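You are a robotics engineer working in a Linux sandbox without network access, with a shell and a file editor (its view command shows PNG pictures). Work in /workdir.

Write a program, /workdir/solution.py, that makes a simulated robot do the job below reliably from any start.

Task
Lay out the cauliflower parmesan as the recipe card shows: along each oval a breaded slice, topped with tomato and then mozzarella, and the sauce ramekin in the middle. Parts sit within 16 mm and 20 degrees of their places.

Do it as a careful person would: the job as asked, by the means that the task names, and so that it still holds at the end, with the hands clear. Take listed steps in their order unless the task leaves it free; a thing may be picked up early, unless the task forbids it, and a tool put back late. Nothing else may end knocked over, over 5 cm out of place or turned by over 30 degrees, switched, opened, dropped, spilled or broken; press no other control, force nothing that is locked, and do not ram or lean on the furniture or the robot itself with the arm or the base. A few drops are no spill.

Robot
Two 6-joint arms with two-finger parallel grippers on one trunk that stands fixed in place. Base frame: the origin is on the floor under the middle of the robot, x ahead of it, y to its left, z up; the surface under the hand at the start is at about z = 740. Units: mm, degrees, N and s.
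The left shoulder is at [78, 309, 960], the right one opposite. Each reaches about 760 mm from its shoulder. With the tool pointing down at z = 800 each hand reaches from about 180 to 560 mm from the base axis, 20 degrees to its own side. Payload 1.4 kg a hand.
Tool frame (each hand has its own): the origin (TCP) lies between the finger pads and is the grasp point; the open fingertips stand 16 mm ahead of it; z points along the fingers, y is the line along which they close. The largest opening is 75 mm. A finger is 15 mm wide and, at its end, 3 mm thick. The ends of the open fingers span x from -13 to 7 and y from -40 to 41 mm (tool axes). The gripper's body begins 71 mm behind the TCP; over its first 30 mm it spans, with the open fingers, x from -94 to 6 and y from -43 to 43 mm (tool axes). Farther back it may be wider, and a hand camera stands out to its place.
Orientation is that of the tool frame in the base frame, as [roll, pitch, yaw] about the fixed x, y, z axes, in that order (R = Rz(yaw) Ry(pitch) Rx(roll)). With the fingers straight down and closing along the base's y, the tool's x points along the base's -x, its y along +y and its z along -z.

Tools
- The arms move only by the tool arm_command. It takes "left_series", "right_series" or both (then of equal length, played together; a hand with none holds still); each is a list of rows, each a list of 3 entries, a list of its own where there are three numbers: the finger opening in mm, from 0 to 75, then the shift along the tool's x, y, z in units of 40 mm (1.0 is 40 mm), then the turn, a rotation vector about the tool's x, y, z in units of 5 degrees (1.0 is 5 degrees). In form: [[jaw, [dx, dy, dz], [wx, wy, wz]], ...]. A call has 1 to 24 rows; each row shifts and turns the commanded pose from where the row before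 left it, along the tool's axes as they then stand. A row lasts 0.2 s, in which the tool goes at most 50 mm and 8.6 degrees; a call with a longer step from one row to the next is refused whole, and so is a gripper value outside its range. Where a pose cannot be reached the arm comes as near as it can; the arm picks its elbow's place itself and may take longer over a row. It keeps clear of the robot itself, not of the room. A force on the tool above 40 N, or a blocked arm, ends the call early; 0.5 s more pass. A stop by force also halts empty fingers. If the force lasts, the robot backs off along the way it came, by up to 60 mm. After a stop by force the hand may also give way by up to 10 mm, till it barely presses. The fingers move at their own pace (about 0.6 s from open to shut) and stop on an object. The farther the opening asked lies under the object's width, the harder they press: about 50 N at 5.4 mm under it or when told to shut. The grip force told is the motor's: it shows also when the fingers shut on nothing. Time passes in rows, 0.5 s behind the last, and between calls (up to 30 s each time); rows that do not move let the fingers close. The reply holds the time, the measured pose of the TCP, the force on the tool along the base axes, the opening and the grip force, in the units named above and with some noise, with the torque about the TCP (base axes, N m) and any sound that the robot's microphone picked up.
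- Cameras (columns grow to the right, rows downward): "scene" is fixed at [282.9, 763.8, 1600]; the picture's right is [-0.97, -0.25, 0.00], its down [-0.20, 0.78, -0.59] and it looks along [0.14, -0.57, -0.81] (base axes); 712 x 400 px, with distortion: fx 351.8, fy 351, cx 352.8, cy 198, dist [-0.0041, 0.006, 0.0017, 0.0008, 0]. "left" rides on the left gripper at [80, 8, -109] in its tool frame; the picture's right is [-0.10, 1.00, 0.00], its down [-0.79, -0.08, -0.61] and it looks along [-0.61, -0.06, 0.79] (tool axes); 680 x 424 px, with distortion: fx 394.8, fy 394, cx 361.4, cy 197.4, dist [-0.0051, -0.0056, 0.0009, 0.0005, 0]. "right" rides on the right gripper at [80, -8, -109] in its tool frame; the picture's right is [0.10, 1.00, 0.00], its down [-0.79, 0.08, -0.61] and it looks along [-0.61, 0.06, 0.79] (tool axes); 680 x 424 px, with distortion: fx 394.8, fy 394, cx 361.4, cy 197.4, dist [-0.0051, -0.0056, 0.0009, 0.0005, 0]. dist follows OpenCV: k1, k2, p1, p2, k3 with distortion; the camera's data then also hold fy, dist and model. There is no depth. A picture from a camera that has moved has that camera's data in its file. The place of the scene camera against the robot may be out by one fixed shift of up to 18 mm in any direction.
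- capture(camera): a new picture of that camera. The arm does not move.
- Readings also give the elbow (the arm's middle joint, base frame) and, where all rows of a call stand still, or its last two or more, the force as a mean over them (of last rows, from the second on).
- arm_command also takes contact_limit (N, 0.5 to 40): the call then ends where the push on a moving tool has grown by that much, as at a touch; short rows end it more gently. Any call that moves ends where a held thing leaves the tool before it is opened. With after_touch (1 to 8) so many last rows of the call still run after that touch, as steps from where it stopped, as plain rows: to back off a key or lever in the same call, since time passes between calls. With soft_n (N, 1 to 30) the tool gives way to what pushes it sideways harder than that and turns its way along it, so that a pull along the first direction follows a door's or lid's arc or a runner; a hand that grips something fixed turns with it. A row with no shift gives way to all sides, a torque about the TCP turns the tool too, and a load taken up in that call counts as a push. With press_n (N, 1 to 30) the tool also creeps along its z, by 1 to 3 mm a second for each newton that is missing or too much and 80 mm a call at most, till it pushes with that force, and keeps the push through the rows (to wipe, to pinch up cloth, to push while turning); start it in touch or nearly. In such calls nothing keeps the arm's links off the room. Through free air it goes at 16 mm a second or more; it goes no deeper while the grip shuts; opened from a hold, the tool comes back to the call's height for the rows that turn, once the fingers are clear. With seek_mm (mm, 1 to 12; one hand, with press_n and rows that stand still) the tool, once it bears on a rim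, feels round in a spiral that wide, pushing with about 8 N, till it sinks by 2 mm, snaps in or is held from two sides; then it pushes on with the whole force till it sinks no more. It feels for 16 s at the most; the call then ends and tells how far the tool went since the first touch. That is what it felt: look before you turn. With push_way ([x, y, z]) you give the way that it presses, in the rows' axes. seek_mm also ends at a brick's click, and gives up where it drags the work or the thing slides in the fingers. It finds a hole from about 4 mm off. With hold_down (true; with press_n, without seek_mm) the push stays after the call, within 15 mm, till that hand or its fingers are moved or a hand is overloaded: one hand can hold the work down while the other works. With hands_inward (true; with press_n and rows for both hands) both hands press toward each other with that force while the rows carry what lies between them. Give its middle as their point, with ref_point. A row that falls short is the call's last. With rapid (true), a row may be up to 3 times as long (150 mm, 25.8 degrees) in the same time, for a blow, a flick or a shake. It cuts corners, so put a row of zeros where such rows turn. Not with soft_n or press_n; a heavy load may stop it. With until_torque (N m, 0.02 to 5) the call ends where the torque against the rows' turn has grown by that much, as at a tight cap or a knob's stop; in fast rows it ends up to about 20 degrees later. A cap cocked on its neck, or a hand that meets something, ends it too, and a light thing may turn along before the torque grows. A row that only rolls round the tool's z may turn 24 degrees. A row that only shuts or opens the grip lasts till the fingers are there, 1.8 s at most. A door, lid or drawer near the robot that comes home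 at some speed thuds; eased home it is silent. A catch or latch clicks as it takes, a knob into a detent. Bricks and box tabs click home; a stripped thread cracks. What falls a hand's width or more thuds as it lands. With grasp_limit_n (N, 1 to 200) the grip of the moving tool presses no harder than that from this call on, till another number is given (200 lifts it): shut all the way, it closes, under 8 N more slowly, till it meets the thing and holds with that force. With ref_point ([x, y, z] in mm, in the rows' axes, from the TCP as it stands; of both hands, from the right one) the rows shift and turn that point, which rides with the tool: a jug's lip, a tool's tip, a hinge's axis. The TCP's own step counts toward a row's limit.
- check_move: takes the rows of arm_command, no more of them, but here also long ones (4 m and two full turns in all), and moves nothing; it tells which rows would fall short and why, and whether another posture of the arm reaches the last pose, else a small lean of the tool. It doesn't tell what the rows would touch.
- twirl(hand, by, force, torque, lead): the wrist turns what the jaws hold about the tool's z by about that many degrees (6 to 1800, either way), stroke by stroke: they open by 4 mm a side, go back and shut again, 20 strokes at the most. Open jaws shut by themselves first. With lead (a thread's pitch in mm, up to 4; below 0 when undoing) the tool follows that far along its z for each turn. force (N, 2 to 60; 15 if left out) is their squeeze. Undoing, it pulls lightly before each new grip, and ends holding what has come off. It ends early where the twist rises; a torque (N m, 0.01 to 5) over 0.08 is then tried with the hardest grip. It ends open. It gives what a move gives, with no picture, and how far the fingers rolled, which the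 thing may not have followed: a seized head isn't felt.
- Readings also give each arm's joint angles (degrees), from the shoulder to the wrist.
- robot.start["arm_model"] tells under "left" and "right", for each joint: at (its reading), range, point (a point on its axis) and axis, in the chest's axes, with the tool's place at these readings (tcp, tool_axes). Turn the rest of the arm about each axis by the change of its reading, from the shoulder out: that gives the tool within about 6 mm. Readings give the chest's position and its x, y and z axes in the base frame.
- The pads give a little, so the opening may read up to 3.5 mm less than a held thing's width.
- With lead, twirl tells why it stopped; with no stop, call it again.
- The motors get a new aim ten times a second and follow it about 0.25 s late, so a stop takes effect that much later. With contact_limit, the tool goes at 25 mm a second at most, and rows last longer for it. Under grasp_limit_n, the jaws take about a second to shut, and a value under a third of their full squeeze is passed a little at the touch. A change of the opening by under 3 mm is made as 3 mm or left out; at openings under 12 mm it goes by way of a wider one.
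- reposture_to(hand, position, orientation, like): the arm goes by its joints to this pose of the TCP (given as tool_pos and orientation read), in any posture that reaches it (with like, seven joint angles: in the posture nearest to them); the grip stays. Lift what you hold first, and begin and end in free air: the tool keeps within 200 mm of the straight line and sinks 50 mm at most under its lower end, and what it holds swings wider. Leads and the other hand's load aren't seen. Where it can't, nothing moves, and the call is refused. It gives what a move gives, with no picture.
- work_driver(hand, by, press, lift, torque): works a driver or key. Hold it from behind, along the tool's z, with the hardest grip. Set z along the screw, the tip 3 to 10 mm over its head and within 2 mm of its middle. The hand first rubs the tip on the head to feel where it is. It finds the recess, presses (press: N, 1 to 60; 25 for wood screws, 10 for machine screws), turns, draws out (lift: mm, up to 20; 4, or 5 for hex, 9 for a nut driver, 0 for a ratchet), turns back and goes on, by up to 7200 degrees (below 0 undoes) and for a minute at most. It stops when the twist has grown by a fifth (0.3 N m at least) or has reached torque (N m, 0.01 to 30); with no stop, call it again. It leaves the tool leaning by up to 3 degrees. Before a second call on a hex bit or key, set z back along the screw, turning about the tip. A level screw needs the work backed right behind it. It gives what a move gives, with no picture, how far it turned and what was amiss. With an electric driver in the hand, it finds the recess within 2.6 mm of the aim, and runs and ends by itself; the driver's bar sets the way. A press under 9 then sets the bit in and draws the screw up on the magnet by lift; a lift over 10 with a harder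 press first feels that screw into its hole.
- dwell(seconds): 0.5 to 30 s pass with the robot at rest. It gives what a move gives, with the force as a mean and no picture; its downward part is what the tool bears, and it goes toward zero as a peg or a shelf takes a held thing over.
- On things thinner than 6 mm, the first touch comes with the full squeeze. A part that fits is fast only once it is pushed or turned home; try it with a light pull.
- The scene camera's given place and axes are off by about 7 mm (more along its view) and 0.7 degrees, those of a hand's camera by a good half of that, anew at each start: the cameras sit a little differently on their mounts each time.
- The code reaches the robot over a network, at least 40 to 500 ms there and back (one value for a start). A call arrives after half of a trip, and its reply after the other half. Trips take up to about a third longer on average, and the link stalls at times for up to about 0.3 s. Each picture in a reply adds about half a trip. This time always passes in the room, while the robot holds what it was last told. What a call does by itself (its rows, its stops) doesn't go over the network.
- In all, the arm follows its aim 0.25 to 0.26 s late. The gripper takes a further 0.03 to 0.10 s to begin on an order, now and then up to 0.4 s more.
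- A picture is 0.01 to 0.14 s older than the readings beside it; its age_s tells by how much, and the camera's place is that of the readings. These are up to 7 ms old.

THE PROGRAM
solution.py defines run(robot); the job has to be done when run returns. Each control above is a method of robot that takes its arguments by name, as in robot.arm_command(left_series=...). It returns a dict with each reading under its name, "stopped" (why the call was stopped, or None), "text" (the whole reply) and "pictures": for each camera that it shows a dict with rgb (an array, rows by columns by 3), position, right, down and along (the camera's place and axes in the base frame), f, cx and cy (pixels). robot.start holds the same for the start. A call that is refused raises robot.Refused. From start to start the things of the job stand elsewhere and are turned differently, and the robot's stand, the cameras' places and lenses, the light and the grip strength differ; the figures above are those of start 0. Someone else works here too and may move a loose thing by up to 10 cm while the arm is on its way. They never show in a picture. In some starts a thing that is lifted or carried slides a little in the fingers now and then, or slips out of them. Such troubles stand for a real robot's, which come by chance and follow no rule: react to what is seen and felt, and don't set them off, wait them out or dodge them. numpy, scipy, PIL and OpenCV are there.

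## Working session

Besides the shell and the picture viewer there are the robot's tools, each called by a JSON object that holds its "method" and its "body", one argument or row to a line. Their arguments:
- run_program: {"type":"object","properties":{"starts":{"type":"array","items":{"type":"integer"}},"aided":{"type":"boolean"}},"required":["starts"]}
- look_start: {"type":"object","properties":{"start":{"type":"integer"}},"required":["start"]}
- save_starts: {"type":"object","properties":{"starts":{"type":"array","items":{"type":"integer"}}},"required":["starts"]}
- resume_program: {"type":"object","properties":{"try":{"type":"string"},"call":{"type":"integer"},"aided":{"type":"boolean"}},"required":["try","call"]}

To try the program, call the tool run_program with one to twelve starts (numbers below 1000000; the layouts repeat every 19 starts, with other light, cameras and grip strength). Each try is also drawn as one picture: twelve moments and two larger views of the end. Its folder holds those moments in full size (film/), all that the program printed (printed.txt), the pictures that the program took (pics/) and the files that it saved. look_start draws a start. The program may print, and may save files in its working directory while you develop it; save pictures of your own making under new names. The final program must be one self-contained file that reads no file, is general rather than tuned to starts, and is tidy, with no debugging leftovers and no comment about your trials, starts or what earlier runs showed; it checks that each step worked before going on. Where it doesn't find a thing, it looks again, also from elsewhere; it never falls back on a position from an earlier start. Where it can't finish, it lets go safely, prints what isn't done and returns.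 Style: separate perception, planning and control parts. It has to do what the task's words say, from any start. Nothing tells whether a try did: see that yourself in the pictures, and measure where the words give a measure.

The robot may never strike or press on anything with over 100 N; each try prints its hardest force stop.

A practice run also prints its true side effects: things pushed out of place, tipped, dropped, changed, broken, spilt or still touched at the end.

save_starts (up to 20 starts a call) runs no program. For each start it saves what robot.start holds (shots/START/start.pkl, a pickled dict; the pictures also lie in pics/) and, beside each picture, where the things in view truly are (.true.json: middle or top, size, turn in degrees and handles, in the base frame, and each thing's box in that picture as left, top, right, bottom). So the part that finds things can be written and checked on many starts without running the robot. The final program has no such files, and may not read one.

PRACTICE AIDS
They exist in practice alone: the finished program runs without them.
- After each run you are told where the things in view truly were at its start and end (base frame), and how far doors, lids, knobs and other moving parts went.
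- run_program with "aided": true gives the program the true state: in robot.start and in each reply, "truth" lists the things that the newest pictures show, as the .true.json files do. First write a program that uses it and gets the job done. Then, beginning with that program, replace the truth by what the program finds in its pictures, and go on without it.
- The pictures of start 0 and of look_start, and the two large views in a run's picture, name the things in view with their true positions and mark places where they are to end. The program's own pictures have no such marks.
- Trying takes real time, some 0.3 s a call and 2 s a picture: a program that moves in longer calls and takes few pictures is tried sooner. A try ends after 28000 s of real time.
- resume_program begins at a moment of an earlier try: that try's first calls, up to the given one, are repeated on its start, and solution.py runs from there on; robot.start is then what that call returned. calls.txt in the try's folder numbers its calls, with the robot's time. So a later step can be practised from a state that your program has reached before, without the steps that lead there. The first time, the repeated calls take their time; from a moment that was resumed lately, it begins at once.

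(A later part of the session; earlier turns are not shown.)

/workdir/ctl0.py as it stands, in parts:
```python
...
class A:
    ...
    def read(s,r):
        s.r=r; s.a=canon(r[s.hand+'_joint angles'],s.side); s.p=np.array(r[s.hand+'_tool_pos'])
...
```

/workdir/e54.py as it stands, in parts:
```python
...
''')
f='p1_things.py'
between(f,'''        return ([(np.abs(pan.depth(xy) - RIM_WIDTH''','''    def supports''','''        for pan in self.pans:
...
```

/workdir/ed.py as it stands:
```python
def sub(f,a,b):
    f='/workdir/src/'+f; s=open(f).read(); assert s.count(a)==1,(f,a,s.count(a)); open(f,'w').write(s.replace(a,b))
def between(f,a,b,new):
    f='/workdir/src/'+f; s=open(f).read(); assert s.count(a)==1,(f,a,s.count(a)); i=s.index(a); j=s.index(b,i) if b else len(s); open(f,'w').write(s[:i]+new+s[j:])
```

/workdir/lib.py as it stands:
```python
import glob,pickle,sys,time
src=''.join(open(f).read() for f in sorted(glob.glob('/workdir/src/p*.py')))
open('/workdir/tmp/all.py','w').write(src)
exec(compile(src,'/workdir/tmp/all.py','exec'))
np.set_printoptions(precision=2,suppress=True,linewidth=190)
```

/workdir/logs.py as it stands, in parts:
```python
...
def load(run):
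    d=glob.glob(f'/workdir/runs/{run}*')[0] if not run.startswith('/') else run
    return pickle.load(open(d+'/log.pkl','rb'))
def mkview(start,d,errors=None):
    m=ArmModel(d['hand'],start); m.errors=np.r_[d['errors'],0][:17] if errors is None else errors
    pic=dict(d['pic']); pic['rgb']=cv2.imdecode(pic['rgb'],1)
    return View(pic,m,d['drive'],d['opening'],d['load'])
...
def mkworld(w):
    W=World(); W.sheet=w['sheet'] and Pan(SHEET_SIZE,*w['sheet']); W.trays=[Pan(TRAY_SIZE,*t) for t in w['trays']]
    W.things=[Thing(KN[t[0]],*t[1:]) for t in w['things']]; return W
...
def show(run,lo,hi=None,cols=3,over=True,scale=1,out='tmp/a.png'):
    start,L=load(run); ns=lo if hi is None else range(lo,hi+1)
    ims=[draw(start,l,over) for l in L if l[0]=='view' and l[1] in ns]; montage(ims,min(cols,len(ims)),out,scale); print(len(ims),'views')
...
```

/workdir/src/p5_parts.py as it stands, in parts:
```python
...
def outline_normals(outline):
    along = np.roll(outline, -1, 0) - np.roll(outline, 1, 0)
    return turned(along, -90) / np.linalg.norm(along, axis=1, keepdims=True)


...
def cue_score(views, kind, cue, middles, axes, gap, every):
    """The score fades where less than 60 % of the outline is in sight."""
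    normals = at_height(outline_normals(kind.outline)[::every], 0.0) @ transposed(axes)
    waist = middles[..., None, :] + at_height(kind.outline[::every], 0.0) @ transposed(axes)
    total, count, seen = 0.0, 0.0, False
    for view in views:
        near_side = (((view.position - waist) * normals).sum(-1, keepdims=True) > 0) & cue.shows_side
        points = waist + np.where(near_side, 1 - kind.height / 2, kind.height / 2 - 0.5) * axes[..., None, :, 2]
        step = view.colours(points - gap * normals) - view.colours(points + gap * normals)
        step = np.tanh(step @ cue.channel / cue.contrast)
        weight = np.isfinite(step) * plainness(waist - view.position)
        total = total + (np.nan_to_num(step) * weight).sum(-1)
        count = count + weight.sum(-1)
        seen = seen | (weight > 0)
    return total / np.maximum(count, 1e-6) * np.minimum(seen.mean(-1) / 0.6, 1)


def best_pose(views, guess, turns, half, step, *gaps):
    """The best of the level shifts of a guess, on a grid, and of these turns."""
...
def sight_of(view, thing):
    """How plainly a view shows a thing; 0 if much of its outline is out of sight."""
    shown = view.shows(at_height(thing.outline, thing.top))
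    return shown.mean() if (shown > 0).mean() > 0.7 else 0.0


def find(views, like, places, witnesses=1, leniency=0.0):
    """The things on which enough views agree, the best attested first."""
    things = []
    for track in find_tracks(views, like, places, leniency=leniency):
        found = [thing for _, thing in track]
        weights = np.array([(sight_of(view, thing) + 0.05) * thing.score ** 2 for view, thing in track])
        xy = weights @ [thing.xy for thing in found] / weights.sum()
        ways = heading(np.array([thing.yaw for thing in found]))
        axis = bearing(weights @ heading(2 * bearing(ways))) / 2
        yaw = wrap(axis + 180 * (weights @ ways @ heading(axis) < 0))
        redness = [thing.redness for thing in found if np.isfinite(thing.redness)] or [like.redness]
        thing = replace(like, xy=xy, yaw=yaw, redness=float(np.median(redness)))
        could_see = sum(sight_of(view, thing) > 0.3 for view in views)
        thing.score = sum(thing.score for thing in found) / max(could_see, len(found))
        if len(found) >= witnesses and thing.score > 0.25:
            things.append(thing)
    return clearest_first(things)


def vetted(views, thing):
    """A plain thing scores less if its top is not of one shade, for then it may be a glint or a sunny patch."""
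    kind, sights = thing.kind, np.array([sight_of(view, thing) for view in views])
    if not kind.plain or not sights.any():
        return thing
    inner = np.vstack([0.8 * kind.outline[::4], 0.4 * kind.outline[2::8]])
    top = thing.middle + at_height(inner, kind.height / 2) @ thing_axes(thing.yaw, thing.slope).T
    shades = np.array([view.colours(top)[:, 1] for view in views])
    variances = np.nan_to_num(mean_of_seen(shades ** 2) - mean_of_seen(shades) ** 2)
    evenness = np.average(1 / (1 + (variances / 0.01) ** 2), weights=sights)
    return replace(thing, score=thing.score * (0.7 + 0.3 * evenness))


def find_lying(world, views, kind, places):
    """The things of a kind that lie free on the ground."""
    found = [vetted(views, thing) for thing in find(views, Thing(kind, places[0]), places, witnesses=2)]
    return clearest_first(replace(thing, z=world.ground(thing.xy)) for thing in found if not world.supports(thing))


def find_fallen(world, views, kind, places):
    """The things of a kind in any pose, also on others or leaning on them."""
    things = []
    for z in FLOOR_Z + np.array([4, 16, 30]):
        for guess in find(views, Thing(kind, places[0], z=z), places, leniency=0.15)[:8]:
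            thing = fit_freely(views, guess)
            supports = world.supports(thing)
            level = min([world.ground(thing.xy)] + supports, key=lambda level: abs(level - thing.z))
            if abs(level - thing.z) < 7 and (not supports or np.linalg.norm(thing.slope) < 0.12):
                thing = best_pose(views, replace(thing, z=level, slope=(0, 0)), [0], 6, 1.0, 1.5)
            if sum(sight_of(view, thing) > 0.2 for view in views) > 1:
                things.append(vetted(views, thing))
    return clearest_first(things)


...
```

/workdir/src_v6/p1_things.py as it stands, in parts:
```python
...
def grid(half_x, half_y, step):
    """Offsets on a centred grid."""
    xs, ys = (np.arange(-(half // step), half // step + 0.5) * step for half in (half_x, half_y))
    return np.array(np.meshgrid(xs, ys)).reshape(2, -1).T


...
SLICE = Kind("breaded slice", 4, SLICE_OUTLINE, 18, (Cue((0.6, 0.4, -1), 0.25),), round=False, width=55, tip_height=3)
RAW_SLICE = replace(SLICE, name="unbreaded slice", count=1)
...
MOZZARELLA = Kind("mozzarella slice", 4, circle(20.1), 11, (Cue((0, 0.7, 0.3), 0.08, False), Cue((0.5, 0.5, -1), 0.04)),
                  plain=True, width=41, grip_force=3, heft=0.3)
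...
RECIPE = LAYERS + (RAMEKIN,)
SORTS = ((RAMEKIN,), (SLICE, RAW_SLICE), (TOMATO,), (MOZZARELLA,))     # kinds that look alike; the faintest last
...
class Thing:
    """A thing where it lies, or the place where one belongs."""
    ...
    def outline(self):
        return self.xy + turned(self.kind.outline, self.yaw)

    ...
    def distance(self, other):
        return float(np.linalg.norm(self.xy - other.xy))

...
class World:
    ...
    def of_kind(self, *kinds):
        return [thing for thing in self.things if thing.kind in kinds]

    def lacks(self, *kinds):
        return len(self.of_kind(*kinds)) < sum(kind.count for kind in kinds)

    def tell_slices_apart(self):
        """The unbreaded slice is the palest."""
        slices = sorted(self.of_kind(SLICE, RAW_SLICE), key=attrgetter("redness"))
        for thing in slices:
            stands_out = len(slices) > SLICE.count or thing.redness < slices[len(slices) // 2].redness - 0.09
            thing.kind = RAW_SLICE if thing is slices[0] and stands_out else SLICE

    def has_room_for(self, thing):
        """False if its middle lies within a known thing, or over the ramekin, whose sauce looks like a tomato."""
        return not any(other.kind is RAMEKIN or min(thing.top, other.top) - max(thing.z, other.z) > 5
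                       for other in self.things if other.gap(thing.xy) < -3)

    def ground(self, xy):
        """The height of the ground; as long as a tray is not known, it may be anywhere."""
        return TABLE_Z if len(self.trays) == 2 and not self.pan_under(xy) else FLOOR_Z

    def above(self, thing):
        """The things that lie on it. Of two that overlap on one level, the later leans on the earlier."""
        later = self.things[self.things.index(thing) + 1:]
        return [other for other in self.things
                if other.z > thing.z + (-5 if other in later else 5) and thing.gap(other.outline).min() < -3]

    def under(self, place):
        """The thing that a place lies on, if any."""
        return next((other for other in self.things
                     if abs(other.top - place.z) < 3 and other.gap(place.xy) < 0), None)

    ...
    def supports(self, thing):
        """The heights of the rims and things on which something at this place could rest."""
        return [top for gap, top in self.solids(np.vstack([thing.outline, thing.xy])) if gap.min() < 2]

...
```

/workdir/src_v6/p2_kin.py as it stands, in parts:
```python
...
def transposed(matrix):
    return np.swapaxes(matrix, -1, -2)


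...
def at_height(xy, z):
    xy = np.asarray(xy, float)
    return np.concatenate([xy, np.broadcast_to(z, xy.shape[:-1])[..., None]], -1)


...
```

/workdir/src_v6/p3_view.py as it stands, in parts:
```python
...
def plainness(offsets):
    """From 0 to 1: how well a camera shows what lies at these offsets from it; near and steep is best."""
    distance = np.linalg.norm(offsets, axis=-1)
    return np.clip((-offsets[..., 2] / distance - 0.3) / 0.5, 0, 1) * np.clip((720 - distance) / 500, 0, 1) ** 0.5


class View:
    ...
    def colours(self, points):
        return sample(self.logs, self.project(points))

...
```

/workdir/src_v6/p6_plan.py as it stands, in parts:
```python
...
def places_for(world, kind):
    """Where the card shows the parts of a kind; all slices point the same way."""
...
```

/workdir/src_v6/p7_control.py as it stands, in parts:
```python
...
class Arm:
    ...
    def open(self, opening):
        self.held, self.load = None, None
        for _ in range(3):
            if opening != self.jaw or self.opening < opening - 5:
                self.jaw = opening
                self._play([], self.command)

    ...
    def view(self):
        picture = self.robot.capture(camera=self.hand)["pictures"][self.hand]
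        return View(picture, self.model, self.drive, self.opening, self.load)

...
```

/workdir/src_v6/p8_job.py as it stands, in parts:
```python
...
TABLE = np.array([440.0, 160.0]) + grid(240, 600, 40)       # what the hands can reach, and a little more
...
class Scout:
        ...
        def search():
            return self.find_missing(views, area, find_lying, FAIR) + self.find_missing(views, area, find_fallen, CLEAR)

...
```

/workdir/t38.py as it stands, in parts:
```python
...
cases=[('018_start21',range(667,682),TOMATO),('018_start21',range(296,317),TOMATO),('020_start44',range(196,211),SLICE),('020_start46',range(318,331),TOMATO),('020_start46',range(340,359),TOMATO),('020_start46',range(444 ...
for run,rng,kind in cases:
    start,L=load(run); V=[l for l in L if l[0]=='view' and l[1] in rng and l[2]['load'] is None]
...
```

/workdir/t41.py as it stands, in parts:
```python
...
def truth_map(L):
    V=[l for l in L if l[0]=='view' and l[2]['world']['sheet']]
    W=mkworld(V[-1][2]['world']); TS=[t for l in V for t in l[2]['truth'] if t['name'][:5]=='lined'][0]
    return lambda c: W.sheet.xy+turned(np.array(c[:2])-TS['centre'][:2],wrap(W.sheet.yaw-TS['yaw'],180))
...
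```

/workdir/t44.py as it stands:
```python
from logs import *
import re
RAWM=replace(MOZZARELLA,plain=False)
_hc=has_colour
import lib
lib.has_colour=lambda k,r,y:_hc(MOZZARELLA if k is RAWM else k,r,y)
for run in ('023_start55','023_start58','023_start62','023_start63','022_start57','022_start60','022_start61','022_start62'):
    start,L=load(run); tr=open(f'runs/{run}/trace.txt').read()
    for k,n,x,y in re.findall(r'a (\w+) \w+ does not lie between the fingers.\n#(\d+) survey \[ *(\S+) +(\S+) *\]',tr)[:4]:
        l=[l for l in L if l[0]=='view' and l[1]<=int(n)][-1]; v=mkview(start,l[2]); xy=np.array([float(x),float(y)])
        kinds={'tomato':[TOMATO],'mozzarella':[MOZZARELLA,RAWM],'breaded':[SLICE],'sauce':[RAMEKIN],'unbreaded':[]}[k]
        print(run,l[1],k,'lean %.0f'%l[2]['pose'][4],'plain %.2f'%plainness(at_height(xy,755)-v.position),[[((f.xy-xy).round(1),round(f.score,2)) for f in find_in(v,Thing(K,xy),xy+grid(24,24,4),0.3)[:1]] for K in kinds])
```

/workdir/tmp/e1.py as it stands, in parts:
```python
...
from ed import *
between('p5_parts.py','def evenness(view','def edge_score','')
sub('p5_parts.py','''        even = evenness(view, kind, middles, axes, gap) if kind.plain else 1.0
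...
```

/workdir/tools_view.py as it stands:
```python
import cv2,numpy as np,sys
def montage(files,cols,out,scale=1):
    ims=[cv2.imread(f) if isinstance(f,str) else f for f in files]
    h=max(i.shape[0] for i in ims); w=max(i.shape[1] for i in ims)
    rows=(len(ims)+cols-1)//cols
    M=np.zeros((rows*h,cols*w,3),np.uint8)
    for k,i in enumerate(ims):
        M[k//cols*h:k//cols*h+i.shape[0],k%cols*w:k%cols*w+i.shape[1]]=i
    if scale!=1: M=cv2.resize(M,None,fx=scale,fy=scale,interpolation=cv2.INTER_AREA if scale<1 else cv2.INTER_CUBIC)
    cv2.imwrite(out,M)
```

```bash
cd /workdir && sed -n 1,14p runs/022_start62/trace.txt | cut -c1-420; sed -n 112,135p runs/022_start62/trace.txt | cut -c1-420; python -c "
from logs import *
start,L=load('022_start62')
ns=[l[1] for l in L if l[0]=='view' and 452<=l[1]<=510]; print(ns)
show('022_start62',[n for n in ns if n<460 or 473<n<483 or n>503][:9],scale=.75)"
```

```text
   sighting left 238 0.94 0 [393.8 206.6  -9. ]
   sighting right 262 0.90 0 [395.9 203.8  -8.7]
   sheet [396.3 205.4] -8.4 trays [(array([433.9, 489.1]), 2)]
   s(538,434,744)0.87 b(329,547,744,-83,r0.33)0.93 b(430,550,744,98,r0.33)0.93 b(333,429,744,89,r0.32)0.93 b(432,431,744,-92,r0.33)0.88 u(533,546,744,-77,r0.14)0.76 t(404,-190,744)0.92 t(509,-122,744)0.88 t(308,-111,744)0.86 t(412,-44,744)0.84 m(312,-38,744)0.97 m(304,-183,744)0.90 m(407,-116,744)0.78 m(295,384,744)0.76
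   calibrated #169 [-0.1 -0.   0.1 -1.2  0.1  0.3 -1.8 -2.9  0.4  0.  -0.4 -0.2  0.5  0.2  1.8  0.8 -0.8] cpu 59
   calibrated #169 [-0.2  0.2 -0.3 -1.   0.8  0.4 -2.4  1.9 -0.8 -0.1  0.2  0.1  0.3  0.2  1.8  0.9 -0.7] cpu 59
#169 left breaded slice [332.6 428.5] -> [316.6 267.7] cost 0.1 [332.6 427.1 763.5  89.2   5. ] 74.0
   #172 confirm [-0.7  0. ] 2.0 views 1
   #176 look [ 0.7 -2. ]
   #177 down [332.6 425.1 763.5] gap [-0.9 -0.8 -1. ] w 75.0 0.1
   #178 grip 53.4 6.8
   #180 STOP stopped in row 9 (left hand): the held thing left the tool; the commanded pose is now the  []
Looking again: a breaded slice slipped out.
#182 survey [315.8 391.4]
#452 left mozzarella slice [303.  378.7] -> [317.2 267.8] cost 0.2 [302.5 378.7 761.5   0.    0. ] 60.0
Looking again: a mozzarella slice is not where it was.
#462 survey [303.  378.7]
   sheet [397.3 205.7] -8.3 trays [(array([433.1, 489.6]), 2)]
   s(538,433,744)0.87 u(536,545,744,-77,r0.14)0.76 m(312,-38,744)0.97 m(304,-183,744)0.90 m(407,-116,744)0.78 b(495,241,744,-6,r0.34)0.86 b(482,142,744,-11,r0.31)0.94 b(305,167,744,-6,r0.33)0.88 b(321,265,744,-4,r0.33)0.93 t(319,268,762)0.86 t(302,170,762)0.92 t(493,243,762)0.84 t(477,144,762)0.88 m(421,346,744)0.69
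   things 14 [421.4 346.2] 744.0 (0, 0) 0.6883167363771445
#473 left mozzarella slice [421.4 346.2] -> [491.6 242.5] cost 0.2 [421.4 344.8 762.   90.    5. ] 60.0
   #479 confirm [-0.8 -6.5]  views 2
   #484 look [ 8.3 -1.4]
   #487 down [428.6 336.9 762. ] gap [-0.4 -0.1  0.3] w 60.0 0.0
Looking again: the fingers did not close on a mozzarella slice.
#490 survey [428.9 338.3]
   sheet [397.3 204.5] -8.4 trays [(array([433.1, 489.6]), 2)]
   s(538,434,744)0.87 u(536,545,744,-77,r0.14)0.76 m(312,-38,744)0.97 m(304,-183,744)0.90 m(407,-116,744)0.78 b(495,240,744,-6,r0.34)0.86 b(482,140,744,-11,r0.31)0.94 b(305,166,744,-6,r0.33)0.88 b(321,264,744,-4,r0.33)0.93 t(319,268,762)0.86 t(301,169,762)0.92 t(493,243,762)0.84 t(477,142,762)0.88 m(408,210,744)0.64
   things 14 [408.  210.3] 744.0 (0, 0) 0.6413623451306099
#503 left mozzarella slice [408.  210.3] -> [491.6 241.1] cost 0.0 [406.6 210.6 762.  350.    5. ] 60.0
Looking again: a mozzarella slice is not where it was.
#512 survey [407.5 211.1]
   sheet [394.9 205.4] -8.4 trays [(array([433.1, 489.6]), 2)]
   s(538,434,744)0.87 u(536,545,744,-77,r0.14)0.76 m(312,-38,744)0.97 m(304,-183,744)0.90 m(407,-116,744)0.78 b(493,241,744,-6,r0.34)0.86 b(479,141,744,-11,r0.31)0.94 b(303,167,744,-6,r0.33)0.88 b(318,265,744,-4,r0.33)0.93 t(318,268,762)0.86 t(300,169,762)0.92 t(492,243,762)0.84 t(475,143,762)0.88 m(419,341,744)0.74
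   things 14 [418.6 341. ] 744.0 (0, 0) 0.7411567438661615
#524 left mozzarella slice [312.  -37.8] -> [315.1 267.7] cost 0.0 [311.1 -36.7 762.  310.    5. ] 60.0
   #526 confirm [-0.4  0.4]  views 1
   #529 look [ 0.3 -0.3]
[452, 457, 459, 462, 464, 467, 470, 473, 477, 479, 484, 493, 496, 499, 503, 506, 508]
7 views
```

View /workdir/tmp/a.png

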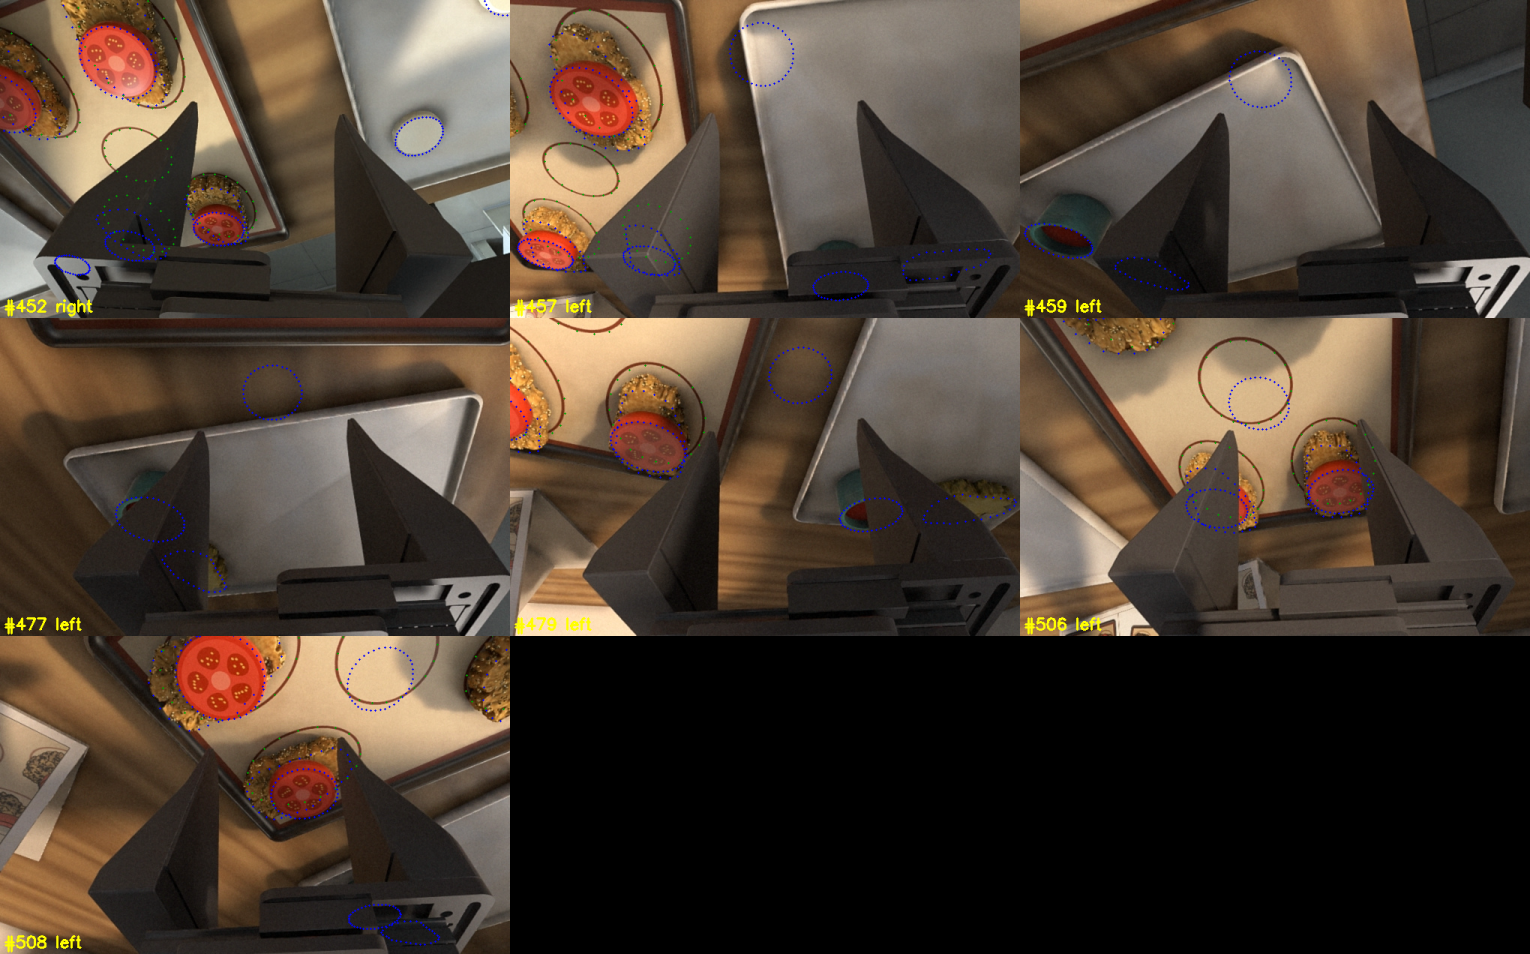

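```bash
cd /workdir && cat > t45.py <<'EOF'
from t41 import *
import warnings; warnings.simplefilter('ignore')
def steps(view,kind,cue,middles,gap):
    axes=np.eye(3)
    normals = at_height(outline_normals(kind.outline), 0.0)
    waist = middles[..., None, :] + at_height(kind.outline, 0.0)
    near_side = (((view.position - waist) * normals).sum(-1, keepdims=True) > 0) & cue.shows_side
    points = waist + np.where(near_side, 1 - kind.height / 2, kind.height / 2 - 0.5) * axes[:, 2]
    return np.array([view.colours(points + k*gap*normals)@cue.channel for k in (-5,-3,-1,1,3)]), plainness(waist-view.position)
VAR={'raw':lambda c:c[2]-c[3],
 'in1':lambda c:c[2]-c[3]-np.maximum(np.nan_to_num(c[1]-c[2]),0),
 'inabs':lambda c:c[2]-c[3]-np.abs(np.nan_to_num(c[1]-c[2])),
 'ins':lambda c:c[2]-c[3]-np.nan_to_num(c[1]-c[2]),
 'in2':lambda c:c[2]-c[3]-np.nan_to_num(c[0]-c[1]),
 'in2x1.5':lambda c:c[2]-c[3]-1.5*np.nan_to_num(c[0]-c[1]),
 'in2x2':lambda c:c[2]-c[3]-2*np.nan_to_num(c[0]-c[1]),
 'in2abs':lambda c:c[2]-c[3]-np.abs(np.nan_to_num(c[0]-c[1])),
 'in12':lambda c:2*c[2]-c[3]-c[0],
}
D=pickle.load(open('tmp/moz%s.pkl'%sys.argv[1],'rb')); out=[]
for run in sorted({d['run'] for d in D}):
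    start,L=load(run); V={l[1]:l for l in L if l[0]=='view'}; E={l[2]['hand']:l[2]['errors'] for l in V.values()}
    for n in sorted({d['n'] for d in D if d['run']==run}):
        v=mkview(start,V[n][2],E[V[n][2]['hand']])
        for d in D:
            if d['run']==run and d['n']==n:
                M=at_height(d['xy']+grid(2,2,1.0),749.5); S=[steps(v,MOZZARELLA,c,M,1.5) for c in MOZZARELLA.cues]; r={}
                for k,f in VAR.items():
                    sc=[]
                    for (c,w),cue in zip(S,MOZZARELLA.cues):
                        s=np.tanh(f(c)/cue.contrast); ww=np.isfinite(s)*w
                        sc.append(((np.nan_to_num(s)*ww).sum(-1)/np.maximum(ww.sum(-1),1e-6)*np.minimum((ww>0).mean(-1)/.6,1)).max())
                    r[k]=sc
                out.append(dict(lab=d['lab'],r=r,run=run,n=n,xy=d['xy'],dist=np.linalg.norm(v.position-M[12]),sight=d['sight']))
pickle.dump(out,open('tmp/mozv%s.pkl'%sys.argv[1],'wb'))
EOF
(python t45.py 0 & python t45.py 1; wait); cat > t46.py <<'EOF'
import pickle,numpy as np
D=pickle.load(open('tmp/mozv0.pkl','rb'))+pickle.load(open('tmp/mozv1.pkl','rb')); lab=np.array([d['lab'] for d in D]); dist=np.array([d['dist'] for d in D])
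print(len(D),(lab==1).sum())
for near in (0,1):
  m=(dist<280)==near; print('near',near,(m&(lab==1)).sum(),(m&(lab==0)).sum())
  for k in D[0]['r']:
    s=np.array([max(d['r'][k]) for d in D]); print('  %-8s'%k,[((s[m&(lab==1)]>t).sum().item(),(s[m&(lab==0)]>t).sum().item()) for t in (.3,.4,.47,.55,.62,.72)])
EOF
python t46.py
```

```text
3268 766
near 0 607 2071
  raw      [(607, 2071), (607, 2071), (607, 2070), (605, 1355), (598, 593), (557, 113)]
  in1      [(603, 1531), (593, 855), (581, 455), (547, 166), (512, 63), (455, 8)]
  inabs    [(603, 1408), (592, 706), (577, 358), (545, 136), (509, 47), (447, 7)]
  ins      [(604, 1642), (594, 989), (585, 555), (552, 231), (517, 84), (458, 10)]
  in2      [(607, 1984), (607, 1697), (607, 1206), (601, 580), (593, 251), (556, 43)]
  in2x1.5  [(607, 1793), (607, 1344), (605, 915), (599, 461), (591, 210), (554, 37)]
  in2x2    [(607, 1587), (607, 1151), (604, 752), (597, 397), (589, 194), (552, 38)]
  in2abs   [(607, 1904), (606, 1428), (606, 824), (595, 364), (578, 144), (531, 21)]
  in12     [(598, 1172), (589, 700), (574, 421), (552, 209), (518, 78), (457, 12)]
near 1 159 431
  raw      [(159, 431), (159, 431), (159, 431), (159, 260), (157, 126), (150, 20)]
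  in1      [(158, 348), (158, 172), (158, 82), (157, 22), (153, 9), (139, 0)]
  inabs    [(158, 316), (156, 143), (156, 63), (155, 16), (147, 5), (132, 0)]
  ins      [(158, 371), (158, 212), (158, 109), (157, 32), (153, 11), (144, 0)]
  in2      [(159, 420), (159, 362), (159, 252), (158, 107), (156, 32), (151, 3)]
  in2x1.5  [(159, 385), (159, 291), (158, 179), (158, 73), (156, 23), (151, 3)]
  in2x2    [(159, 345), (159, 230), (158, 131), (158, 46), (156, 22), (151, 3)]
  in2abs   [(159, 407), (158, 298), (157, 171), (155, 54), (151, 19), (141, 0)]
  in12     [(158, 234), (158, 102), (158, 54), (156, 24), (152, 12), (142, 1)]
```

```bash
cd /workdir && cat > tmp/e2.py <<'EOF'
import sys; sys.path.insert(0,'/workdir')
from ed import *
sub('p5_parts.py','''        step = view.colours(points - gap * normals) - view.colours(points + gap * normals)
''','''        step = view.colours(points - gap * normals) - view.colours(points + gap * normals)
        if kind.plain:
            step -= 1.5 * np.nan_to_num(view.colours(points - 5 * gap * normals) - view.colours(points - 3 * gap * normals))
''')
EOF
python tmp/e2.py; python t44.py; python t38.py
```

```text
023_start55 393 tomato lean 6 plain 1.00 [[]]
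023_start55 490 mozzarella lean 6 plain 1.00 [[(array([0.2, 0.3]), 0.89)], [(array([0.3, 0. ]), 0.87)]]
023_start55 531 mozzarella lean 16 plain 0.82 [[(array([-0.4,  0.6]), 0.89)], [(array([-0.3,  0.9]), 0.88)]]
023_start55 599 mozzarella lean 26 plain 0.56 [[(array([-0.6,  0.6]), 0.84)], [(array([-0.7,  0.6]), 0.76)]]
023_start58 379 mozzarella lean -20 plain 1.00 [[(array([ 1.4, -0.3]), 0.74)], [(array([1.4, 0.9]), 0.69)]]
023_start62 439 mozzarella lean 16 plain 0.86 [[(array([ 0.9, -0.7]), 0.69)], [(array([ 1. , -0.7]), 0.74)]]
023_start62 2166 unbreaded lean 2 plain 1.00 []
023_start63 207 breaded lean -5 plain 1.00 [[]]
022_start57 193 breaded lean -10 plain 1.00 [[]]
022_start60 471 sauce lean 12 plain 1.00 [[]]
022_start61 370 mozzarella lean 21 plain 0.70 [[(array([-22.8, -30.5]), 0.55)], [(array([ 3.7, 22. ]), 0.34)]]
022_start62 251 breaded lean 6 plain 1.00 [[(array([20.7, 22. ]), 0.94)]]
022_start62 631 mozzarella lean 5 plain 1.00 [[(array([-3.9, 10. ]), 0.8)], [(array([-24.9, -13.7]), 0.72)]]
018_start21 range(667, 682) truth foot [483. 220. 756.] 150 5 views
   lying []
   fallen [1. 0.] 757 26.0 -29.0 0.85
   fallen [2. 0.] 757 26.0 -28.0 0.85
   1.4s
018_start21 range(296, 317) truth foot [414. 222. 762.] 0 6 views
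   lying []
   fallen [ 1. -2.] 762 0.0 0.0 0.92
   fallen [ 1. -2.] 762 0.0 0.0 0.92
   fallen [ 1. -2.] 762 0.0 0.0 0.92
   1.5s
020_start44 range(196, 211) truth foot [443. 258. 756.] 19 4 views
   lying []
   3.9s
020_start46 range(318, 331) truth foot [501. 161. 754.] 23 4 views
   lying []
   fallen [1. 1.] 752 14.0 -6.0 0.81
   fallen [1. 1.] 752 14.0 -9.0 0.8
   fallen [1. 1.] 752 12.0 -8.0 0.8
   0.6s
020_start46 range(340, 359) truth foot [501. 161. 754.] 23 6 views
   lying []
   fallen [1. 1.] 753 17.0 -16.0 0.81
   fallen [1. 1.] 753 17.0 -17.0 0.8
   0.6s
020_start46 range(444, 455) truth foot [419. 119. 758.] 15 4 views
   lying []
   fallen [-0. -1.] 754 0.0 0.0 0.89
   fallen [ 0. -0.] 754 0.0 0.0 0.87
   fallen [ 0. -0.] 754 0.0 0.0 0.87
   fallen [-4. -1.] 762 0.0 0.0 0.76
   9.7s
020_start46 range(526, 540) truth foot [466.  96. 750.] 34 5 views
   lying []
   fallen [1. 2.] 745 15.0 75.0 0.71
   fallen [130. -11.] 760 12.0 53.0 0.48
   fallen [-6.  2.] 765 3.0 -102.0 0.47
   fallen [122. -38.] 727 9.0 66.0 0.47
   12.2s
020_start46 range(526, 580) truth foot [466.  96. 750.] 34 20 views
   lying []
   fallen [1. 2.] 745 17.0 69.0 0.88
   fallen [1. 2.] 746 15.0 72.0 0.8
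   fallen [ 2. -2.] 749 13.0 14.0 0.7
   fallen [  18. -152.] 764 7.0 -159.0 0.42
   28.3s
020_start46 range(648, 670) truth foot [467.  95. 750.] 33 7 views
   lying []
   fallen [1. 2.] 746 14.0 86.0 0.91
   fallen [1. 2.] 746 12.0 84.0 0.85
   fallen [1. 3.] 746 12.0 88.0 0.82
   fallen [29. 41.] 733 8.0 -143.0 0.54
   15.9s
020_start44 range(186, 200) truth foot [443. 258. 756.] 19 3 views
   lying []
   fallen [-3.  1.] 755 15.0 -138.0 0.59
   fallen [-3.  1.] 755 15.0 -138.0 0.59
   fallen [-3.  1.] 755 15.0 -138.0 0.59
   fallen [-3. -0.] 762 16.0 140.0 0.46
   4.9s
020_start45 range(480, 502) truth foot [501. 162. 744.] 0 6 views
   lying []
   fallen [ 1. -1.] 744 0.0 0.0 0.82
   fallen [ 1. -1.] 744 0.0 0.0 0.81
   fallen [ 0. -1.] 744 0.0 0.0 0.81
   2.1s
```

```bash
cd /workdir && cat > tmp/e3.py <<'EOF'
import sys; sys.path.insert(0,'/workdir')
from ed import *
between('p5_parts.py','def cue_score(','def best_pose','''def cue_score(views, kind, cue, middles, axes, gap, every):
    """The score fades where less than 60 % of the outline is in sight.

    The edge of a plain thing counts only as far as it is steeper than the shading inside it.
    """
    normals = at_height(outline_normals(kind.outline)[::every], 0.0) @ transposed(axes)
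    waist = middles[..., None, :] + at_height(kind.outline[::every], 0.0) @ transposed(axes)
    total, count, seen = 0.0, 0.0, False
    for view in views:
        near_side = (((view.position - waist) * normals).sum(-1, keepdims=True) > 0) & cue.shows_side
        points = waist + np.where(near_side, 1 - kind.height / 2, kind.height / 2 - 0.5) * axes[..., None, :, 2]
        depths = (-1, 1, 3, 5) if kind.plain else (-1, 1)
        outside, inside, *deeper = (view.colours(points - depth * gap * normals) @ cue.channel for depth in depths)
        shading = np.nan_to_num(np.abs(deeper[1] - deeper[0])) if deeper else 0.0
        step = np.tanh((inside - outside - shading) / cue.contrast)
        weight = np.isfinite(step) * plainness(waist - view.position)
        total = total + (np.nan_to_num(step) * weight).sum(-1)
        count = count + weight.sum(-1)
        seen = seen | (weight > 0)
    return total / np.maximum(count, 1e-6) * np.minimum(seen.mean(-1) / 0.6, 1)


''')
EOF
python tmp/e3.py; python t44.py | grep mozz; python - <<'EOF'
exec(open('t38.py').read().replace("for run,rng,kind in cases:","for run,rng,kind in [c for c in cases if c[2] is MOZZARELLA]:"))
EOF
```

```text
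023_start55 490 mozzarella lean 6 plain 1.00 [[(array([0.3, 0. ]), 0.81)], [(array([0.3, 0. ]), 0.87)]]
023_start55 531 mozzarella lean 16 plain 0.82 [[(array([-0.3,  0.7]), 0.79)], [(array([-0.3,  0.9]), 0.88)]]
023_start55 599 mozzarella lean 26 plain 0.56 [[(array([-0.7,  0.9]), 0.57)], [(array([-0.7,  0.6]), 0.76)]]
023_start58 379 mozzarella lean -20 plain 1.00 [[(array([1., 1.]), 0.63)], [(array([1.4, 0.9]), 0.69)]]
023_start62 439 mozzarella lean 16 plain 0.86 [[(array([ 1. , -0.6]), 0.52)], [(array([ 1. , -0.7]), 0.74)]]
022_start61 370 mozzarella lean 21 plain 0.70 [[], [(array([ 3.7, 22. ]), 0.34)]]
022_start62 631 mozzarella lean 5 plain 1.00 [[(array([ 27.7, -13.7]), 0.35)], [(array([-24.9, -13.7]), 0.72)]]
020_start46 range(444, 455) truth foot [419. 119. 758.] 15 4 views
   lying []
   fallen [ 1. -0.] 755 8.0 -11.0 0.95
   fallen [ 0. -0.] 754 0.0 0.0 0.89
   fallen [ 0. -1.] 754 0.0 0.0 0.88
   fallen [ 0. -0.] 754 0.0 0.0 0.87
   6.5s
020_start46 range(526, 540) truth foot [466.  96. 750.] 34 5 views
   lying []
   fallen [1. 1.] 745 16.0 75.0 0.83
   fallen [1. 2.] 745 15.0 76.0 0.77
   fallen [125.  -8.] 793 22.0 -6.0 0.39
   fallen [-11.   0.] 785 28.0 82.0 0.38
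   9.3s
020_start46 range(526, 580) truth foot [466.  96. 750.] 34 20 views
   lying []
   fallen [1. 2.] 745 15.0 73.0 0.88
   fallen [1. 2.] 746 15.0 72.0 0.86
   fallen [ 28. 112.] 744 0.0 0.0 0.07
   14.7s
020_start46 range(648, 670) truth foot [467.  95. 750.] 33 7 views
   lying []
   fallen [1. 3.] 746 12.0 82.0 0.84
   fallen [ 18. 161.] 780 25.0 -130.0 0.38
   fallen [ 41. -13.] 745 22.0 -91.0 0.17
   fallen [-98. -63.] 744 0.0 0.0 0.13
   7.6s
```

```bash
cd /workdir && python - <<'EOF'
import sys; sys.path.insert(0,'/workdir')
from ed import *
sub('p5_parts.py','np.nan_to_num(np.abs(deeper[1] - deeper[0])) if deeper','1.5 * np.fmax(deeper[1] - deeper[0], 0) if deeper')
EOF
python t44.py | grep mozz; sed -i "s/^ 'in12'.*/ 'in2max1.5':lambda c:c[2]-c[3]-1.5*np.fmax(c[0]-c[1],0),'in2max1':lambda c:c[2]-c[3]-np.fmax(c[0]-c[1],0),'mix':lambda c:c[2]-c[3]-.5*np.fmax(c[1]-c[2],0)-np.fmax(c[0]-c[1],0),/" t45.py; (python t45.py 0 & python t45.py 1; wait); python t46.py | grep "near\|raw\|in2abs\|max\|mix"
```

```text
023_start55 490 mozzarella lean 6 plain 1.00 [[(array([0.3, 0.3]), 0.84)], [(array([0.3, 0. ]), 0.87)]]
023_start55 531 mozzarella lean 16 plain 0.82 [[(array([-0.3,  0.7]), 0.85)], [(array([-0.3,  0.9]), 0.88)]]
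023_start55 599 mozzarella lean 26 plain 0.56 [[(array([-0.7,  0.6]), 0.75)], [(array([-0.7,  0.6]), 0.76)]]
023_start58 379 mozzarella lean -20 plain 1.00 [[(array([1.1, 0.9]), 0.67)], [(array([1.4, 0.9]), 0.69)]]
023_start62 439 mozzarella lean 16 plain 0.86 [[(array([ 0.7, -0.7]), 0.62)], [(array([ 1. , -0.7]), 0.74)]]
022_start61 370 mozzarella lean 21 plain 0.70 [[], [(array([ 3.7, 22. ]), 0.34)]]
022_start62 631 mozzarella lean 5 plain 1.00 [[(array([ -2.5, -16.5]), 0.41)], [(array([-24.9, -13.7]), 0.72)]]
near 0 607 2071
  raw      [(607, 2071), (607, 2071), (607, 2070), (605, 1355), (598, 593), (557, 113)]
  in2abs   [(607, 1904), (606, 1428), (606, 824), (595, 364), (578, 144), (531, 21)]
  in2max1.5 [(607, 1673), (607, 1144), (604, 687), (596, 306), (585, 123), (538, 20)]
  in2max1  [(607, 1955), (607, 1594), (606, 1006), (600, 458), (587, 172), (545, 29)]
  mix      [(607, 1385), (601, 770), (595, 434), (580, 183), (558, 78), (505, 10)]
near 1 159 431
  raw      [(159, 431), (159, 431), (159, 431), (159, 260), (157, 126), (150, 20)]
  in2abs   [(159, 407), (158, 298), (157, 171), (155, 54), (151, 19), (141, 0)]
  in2max1.5 [(159, 368), (159, 239), (158, 120), (157, 41), (155, 13), (150, 0)]
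  in2max1  [(159, 414), (159, 331), (159, 208), (157, 75), (156, 24), (150, 0)]
  mix      [(158, 312), (158, 151), (157, 66), (156, 23), (153, 11), (146, 0)]
```

```bash
cd /workdir && cat > t47.py <<'EOF'
from t41 import *
import re
PL=np.unique(np.round((TABLE[:,None]+grid(20,20,4)).reshape(-1,2)/4),axis=0)*4
for d in sorted(glob.glob('runs/019*')+glob.glob('runs/02[123]*'))[int(sys.argv[1])::2]:
    try: start,L=pickle.load(open(d+'/log.pkl','rb'))
    except Exception: continue
    tr=truth_map(L); N=int(re.search(r'calibrated #(\d+)',open(d+'/trace.txt').read())[1])
    A=[l for l in L if l[0]=='view']; E={l[2]['hand']:l[2]['errors'] for l in A}
    if len(E['left'])<17: continue
    V=[l for l in A if l[2]['world']['sheet'] and l[1]<=N and not l[2]['world']['trays']or (l[2]['world']['sheet'] and l[1]<=N and not any(t[0][0]=='m' for t in l[2]['world']['things']))]
    W=mkworld([l for l in A if l[1]>N][0][2]['world']); W.things=[t for t in W.things if t.kind is not MOZZARELLA]; W.trays=[]
    views=[mkview(start,l[2],E[l[2]['hand']]) for l in V]
    T=np.unique([tr(t['centre']).round() for l in V for t in l[2]['truth'] if t['name'][:5]=='vegan'],axis=0)
    t0=time.time(); F=[f for f in find(views,Thing(MOZZARELLA,PL[0]),PL,witnesses=2) if not W.supports(f)]
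    s=lambda F:' '.join('%.2f/%.2f'%(f.score,vetted(views,f).score) for f in F)
    tru=[f for f in F if np.linalg.norm(T-f.xy,axis=1).min()<18]
    print(d[5:],len(views),'T',s(tru),'| F',s([f for f in F if f not in tru][:2]),flush=True)
EOF
(python t47.py 0 > tmp/o0 & python t47.py 1 > tmp/o1; wait); sort tmp/o0 tmp/o1
```

```text
019_start30 16 T 0.98/0.98 0.94/0.94 0.92/0.91 0.91/0.91 | F 
019_start31 16 T 0.91/0.91 0.89/0.89 0.83/0.83 0.81/0.81 | F 
019_start32 16 T 0.97/0.97 0.94/0.93 0.92/0.92 0.90/0.90 | F 
019_start34 16 T 0.99/0.99 0.93/0.93 0.92/0.90 0.91/0.91 | F 
019_start35 16 T 0.95/0.95 0.89/0.89 0.82/0.79 0.70/0.70 | F 
019_start36 16 T 0.94/0.93 0.92/0.92 0.91/0.91 0.87/0.87 | F 
019_start37 16 T 0.96/0.96 0.91/0.91 0.83/0.83 0.83/0.83 | F 
021_start44 16 T 0.89/0.89 0.83/0.82 0.82/0.82 0.80/0.80 | F 
021_start45 16 T 0.97/0.97 0.91/0.90 0.87/0.87 0.80/0.80 | F 
021_start47 16 T 0.97/0.97 0.90/0.90 0.87/0.87 0.87/0.87 | F 
021_start48 16 T 0.94/0.93 0.91/0.91 0.90/0.90 0.88/0.88 | F 0.63/0.44
022_start52 16 T 0.96/0.95 0.94/0.94 0.89/0.89 0.87/0.87 | F 
022_start53 16 T 0.97/0.97 0.97/0.97 0.97/0.96 0.95/0.95 | F 
022_start55 16 T 0.93/0.82 0.92/0.92 0.91/0.91 0.83/0.83 | F 0.69/0.58
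022_start56 16 T 0.91/0.91 0.88/0.88 0.88/0.88 0.83/0.82 | F 
022_start57 16 T 0.94/0.94 0.94/0.94 0.85/0.85 0.83/0.83 | F 0.34/0.31
022_start58 16 T 0.95/0.95 0.92/0.92 0.91/0.91 0.90/0.90 | F 
022_start60 16 T 0.99/0.99 0.88/0.88 0.88/0.87 0.87/0.86 | F 
022_start61 16 T 0.98/0.98 0.98/0.98 0.92/0.92 0.91/0.90 | F 
022_start62 16 T 0.97/0.97 0.89/0.89 0.76/0.74 0.70/0.68 | F 
023_start54 23 T 0.98/0.98 0.96/0.96 0.88/0.88 0.83/0.83 | F 
023_start55 23 T 0.98/0.85 0.89/0.89 0.87/0.86 0.85/0.85 | F 0.71/0.55
023_start58 23 T 0.95/0.95 0.93/0.93 0.93/0.93 0.89/0.89 | F 0.44/0.34
023_start59 23 T 0.94/0.94 0.91/0.91 0.85/0.85 0.81/0.80 | F 
023_start62 23 T 0.98/0.98 0.92/0.92 0.78/0.78 0.59/0.59 | F 
023_start63 23 T 0.97/0.97 0.94/0.94 0.85/0.84 0.79/0.79 | F 0.71/0.70
```

```bash
cd /workdir && cat > t48.py <<'EOF'
from logs import *
import re,collections
R=collections.defaultdict(list)
for d in sorted(glob.glob('runs/019*')+glob.glob('runs/02[123]*'))[int(sys.argv[1])::2]:
    if '023_start62' in d or '022_start62' in d: continue
    try: start,L=pickle.load(open(d+'/log.pkl','rb'))
    except Exception: continue
    A=[l for l in L if l[0]=='view']; tr=open(d+'/trace.txt').read()
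    if len(A[-1][2]['errors'])<17: continue
    marks=[(int(m[1]),m[2]) for m in re.finditer(r'^#(\d+) (\w+)',tr,re.M)]+[(10**6,'')]
    W0=mkworld([l for l in A if l[1]>marks[0][0]][0][2]['world'])
    for (a,k),(b,_) in zip(marks,marks[1:]):
        if k!='survey': continue
        V=[l for l in A if a<l[1]<=b][:5]; views=[mkview(start,l[2]) for l in V]
        nxt=[l for l in A if l[1]>b]; W=mkworld((nxt[0] if nxt else V[-1])[2]['world'])
        def sc(t):
            if sum(sight_of(v,t)>.3 for v in views)>1: return best_pose(views,t,[0],6,1.5,2.0).score
        for t in W.things: R[t.kind.name[0],'covered' if W.above(t) else 'free'].append(sc(t))
        for kind in RECIPE:
            for p in places_for(W,kind):
                if all(p.distance(t)>40 for t in W.of_kind(kind)) and (p.z<745 or W.under(p)): R[kind.name[0],'ghost'].append(sc(p))
        for p in W0.things:
            if all(p.distance(t)>60 for t in W.things): R[p.kind.name[0],'ghostT'].append(sc(p))
pickle.dump(R,open('tmp/g%s.pkl'%sys.argv[1],'wb'))
EOF
(python t48.py 0 & python t48.py 1; wait); python - <<'EOF'
import pickle,numpy as np
a,b=[pickle.load(open('tmp/g%d.pkl'%i,'rb')) for i in (0,1)]
for k in sorted(set(a)|set(b)):
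    v=[x for x in a[k]+b[k] if x is not None]
    if v: print(k,len(v),np.percentile(v,[0,2,10,50,90,98,100]).round(2))
EOF
```

```text
('b', 'covered') 110 [0.48 0.5  0.54 0.62 0.7  0.75 0.75]
('b', 'free') 80 [0.46 0.5  0.64 0.81 0.91 0.94 0.95]
('b', 'ghost') 25 [0.   0.01 0.02 0.04 0.09 0.1  0.1 ]
('b', 'ghostT') 37 [-0.04 -0.03 -0.02  0.    0.01  0.01  0.03]
('m', 'free') 139 [0.63 0.71 0.84 0.98 1.   1.   1.  ]
('m', 'ghost') 12 [-0.01  0.    0.04  0.09  0.29  0.3   0.3 ]
('m', 'ghostT') 7 [-0.04 -0.03 -0.02 -0.01  0.02  0.03  0.03]
('s', 'covered') 2 [0.65 0.65 0.66 0.69 0.73 0.74 0.74]
('s', 'free') 34 [0.72 0.77 0.86 0.93 0.95 0.96 0.96]
('s', 'ghost') 23 [0.05 0.05 0.05 0.12 0.19 0.2  0.2 ]
('s', 'ghostT') 2 [0.01 0.02 0.02 0.04 0.07 0.07 0.07]
('t', 'covered') 97 [0.38 0.41 0.46 0.54 0.6  0.66 0.68]
('t', 'free') 38 [0.76 0.77 0.86 0.94 0.98 0.98 0.98]
('t', 'ghost') 40 [0.05 0.05 0.06 0.08 0.12 0.13 0.13]
('t', 'ghostT') 26 [-0.    0.    0.    0.    0.01  0.01  0.01]
('u', 'free') 12 [0.6  0.6  0.6  0.65 0.72 0.73 0.73]
```

```bash
cd /workdir && cat > tmp/e4.py <<'EOF'
import sys; sys.path.insert(0,'/workdir')
from ed import *
between('p5_parts.py','def vetted','def find_fallen','''def find_lying(world, views, kind, places):
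    """The things of a kind that lie free on the ground."""
    found = find(views, Thing(kind, places[0]), places, witnesses=2)
    return [replace(thing, z=world.ground(thing.xy)) for thing in found if not world.supports(thing)]


''')
sub('p5_parts.py','things.append(vetted(views, thing))','things.append(thing)')
between('p1_things.py','    def tell_slices_apart','    def has_room_for','''    def sort_of(self, kind):
        return next(kinds for kinds in SORTS if kind in kinds)

    def adopt(self, things, least):
        """Take those for real that are missing, fit in and score over `least`; returns the fainter ones."""
        faint = []
        for thing in things:
            if self.lacks(*self.sort_of(thing.kind)) and self.has_room_for(thing):
                (self.things if thing.score > least else faint).append(thing)
        return faint

    def tell_slices_apart(self):
        """The unbreaded slice is the palest."""
        slices = sorted(self.of_kind(SLICE), key=attrgetter("redness"))
        if slices and self.lacks(RAW_SLICE):
            if len(slices) > SLICE.count or slices[0].redness < slices[len(slices) // 2].redness - 0.09:
                slices[0].kind = RAW_SLICE

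''')
EOF
grep -n "redness\|r0\.[0-9]*" src/*.py | head -20; grep -ho "[bu]([^)]*)" runs/02[123]*/trace.txt | sed 's/(.*,r/ /;s/[,)].*//' | sort | uniq -c | awk '{printf "%s%s:%s ",$2,$3,$1}'
```

```text
src/dev.py:51:    print("   " + " ".join("%s(%.0f,%.0f,%.0f%s)%.2f" % (t.kind.name[0], *t.xy, t.z, ("" if t.kind.round else ",%.0f,r%.2f" % (t.yaw, t.redness)) + (",s%.2f,%.2f" % tuple(t.slope) if np.any(t.slope) else ""), t.score) for t in w.things))
src/p1_things.py:99:    redness: float = 0.0
src/p1_things.py:151:        slices = sorted(self.of_kind(SLICE, RAW_SLICE), key=attrgetter("redness"))
src/p1_things.py:153:            stands_out = len(slices) > SLICE.count or thing.redness < slices[len(slices) // 2].redness - 0.09
src/p5_parts.py:106:            found.append(replace(thing, redness=top_colour(view, thing.xy, top)[0]))
src/p5_parts.py:148:        redness = [thing.redness for thing in found if np.isfinite(thing.redness)] or [like.redness]
src/p5_parts.py:149:        thing = replace(like, xy=xy, yaw=yaw, redness=float(np.median(redness)))
b0.22:2 b0.24:4 b0.25:26 b0.26:8 b0.27:5 b0.28:46 b0.29:40 b0.30:50 b0.31:81 b0.32:121 b0.33:65 b0.34:17 b0.35:29 b0.36:8 b0.37:11 b0.38:14 b0.39:11 b0.42:5 u0.04:8 u0.05:4 u0.06:3 u0.07:18 u0.08:10 u0.09:10 u0.10:16 u0.11:6 u0.12:39 u0.14:18 u0.15:11 
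```

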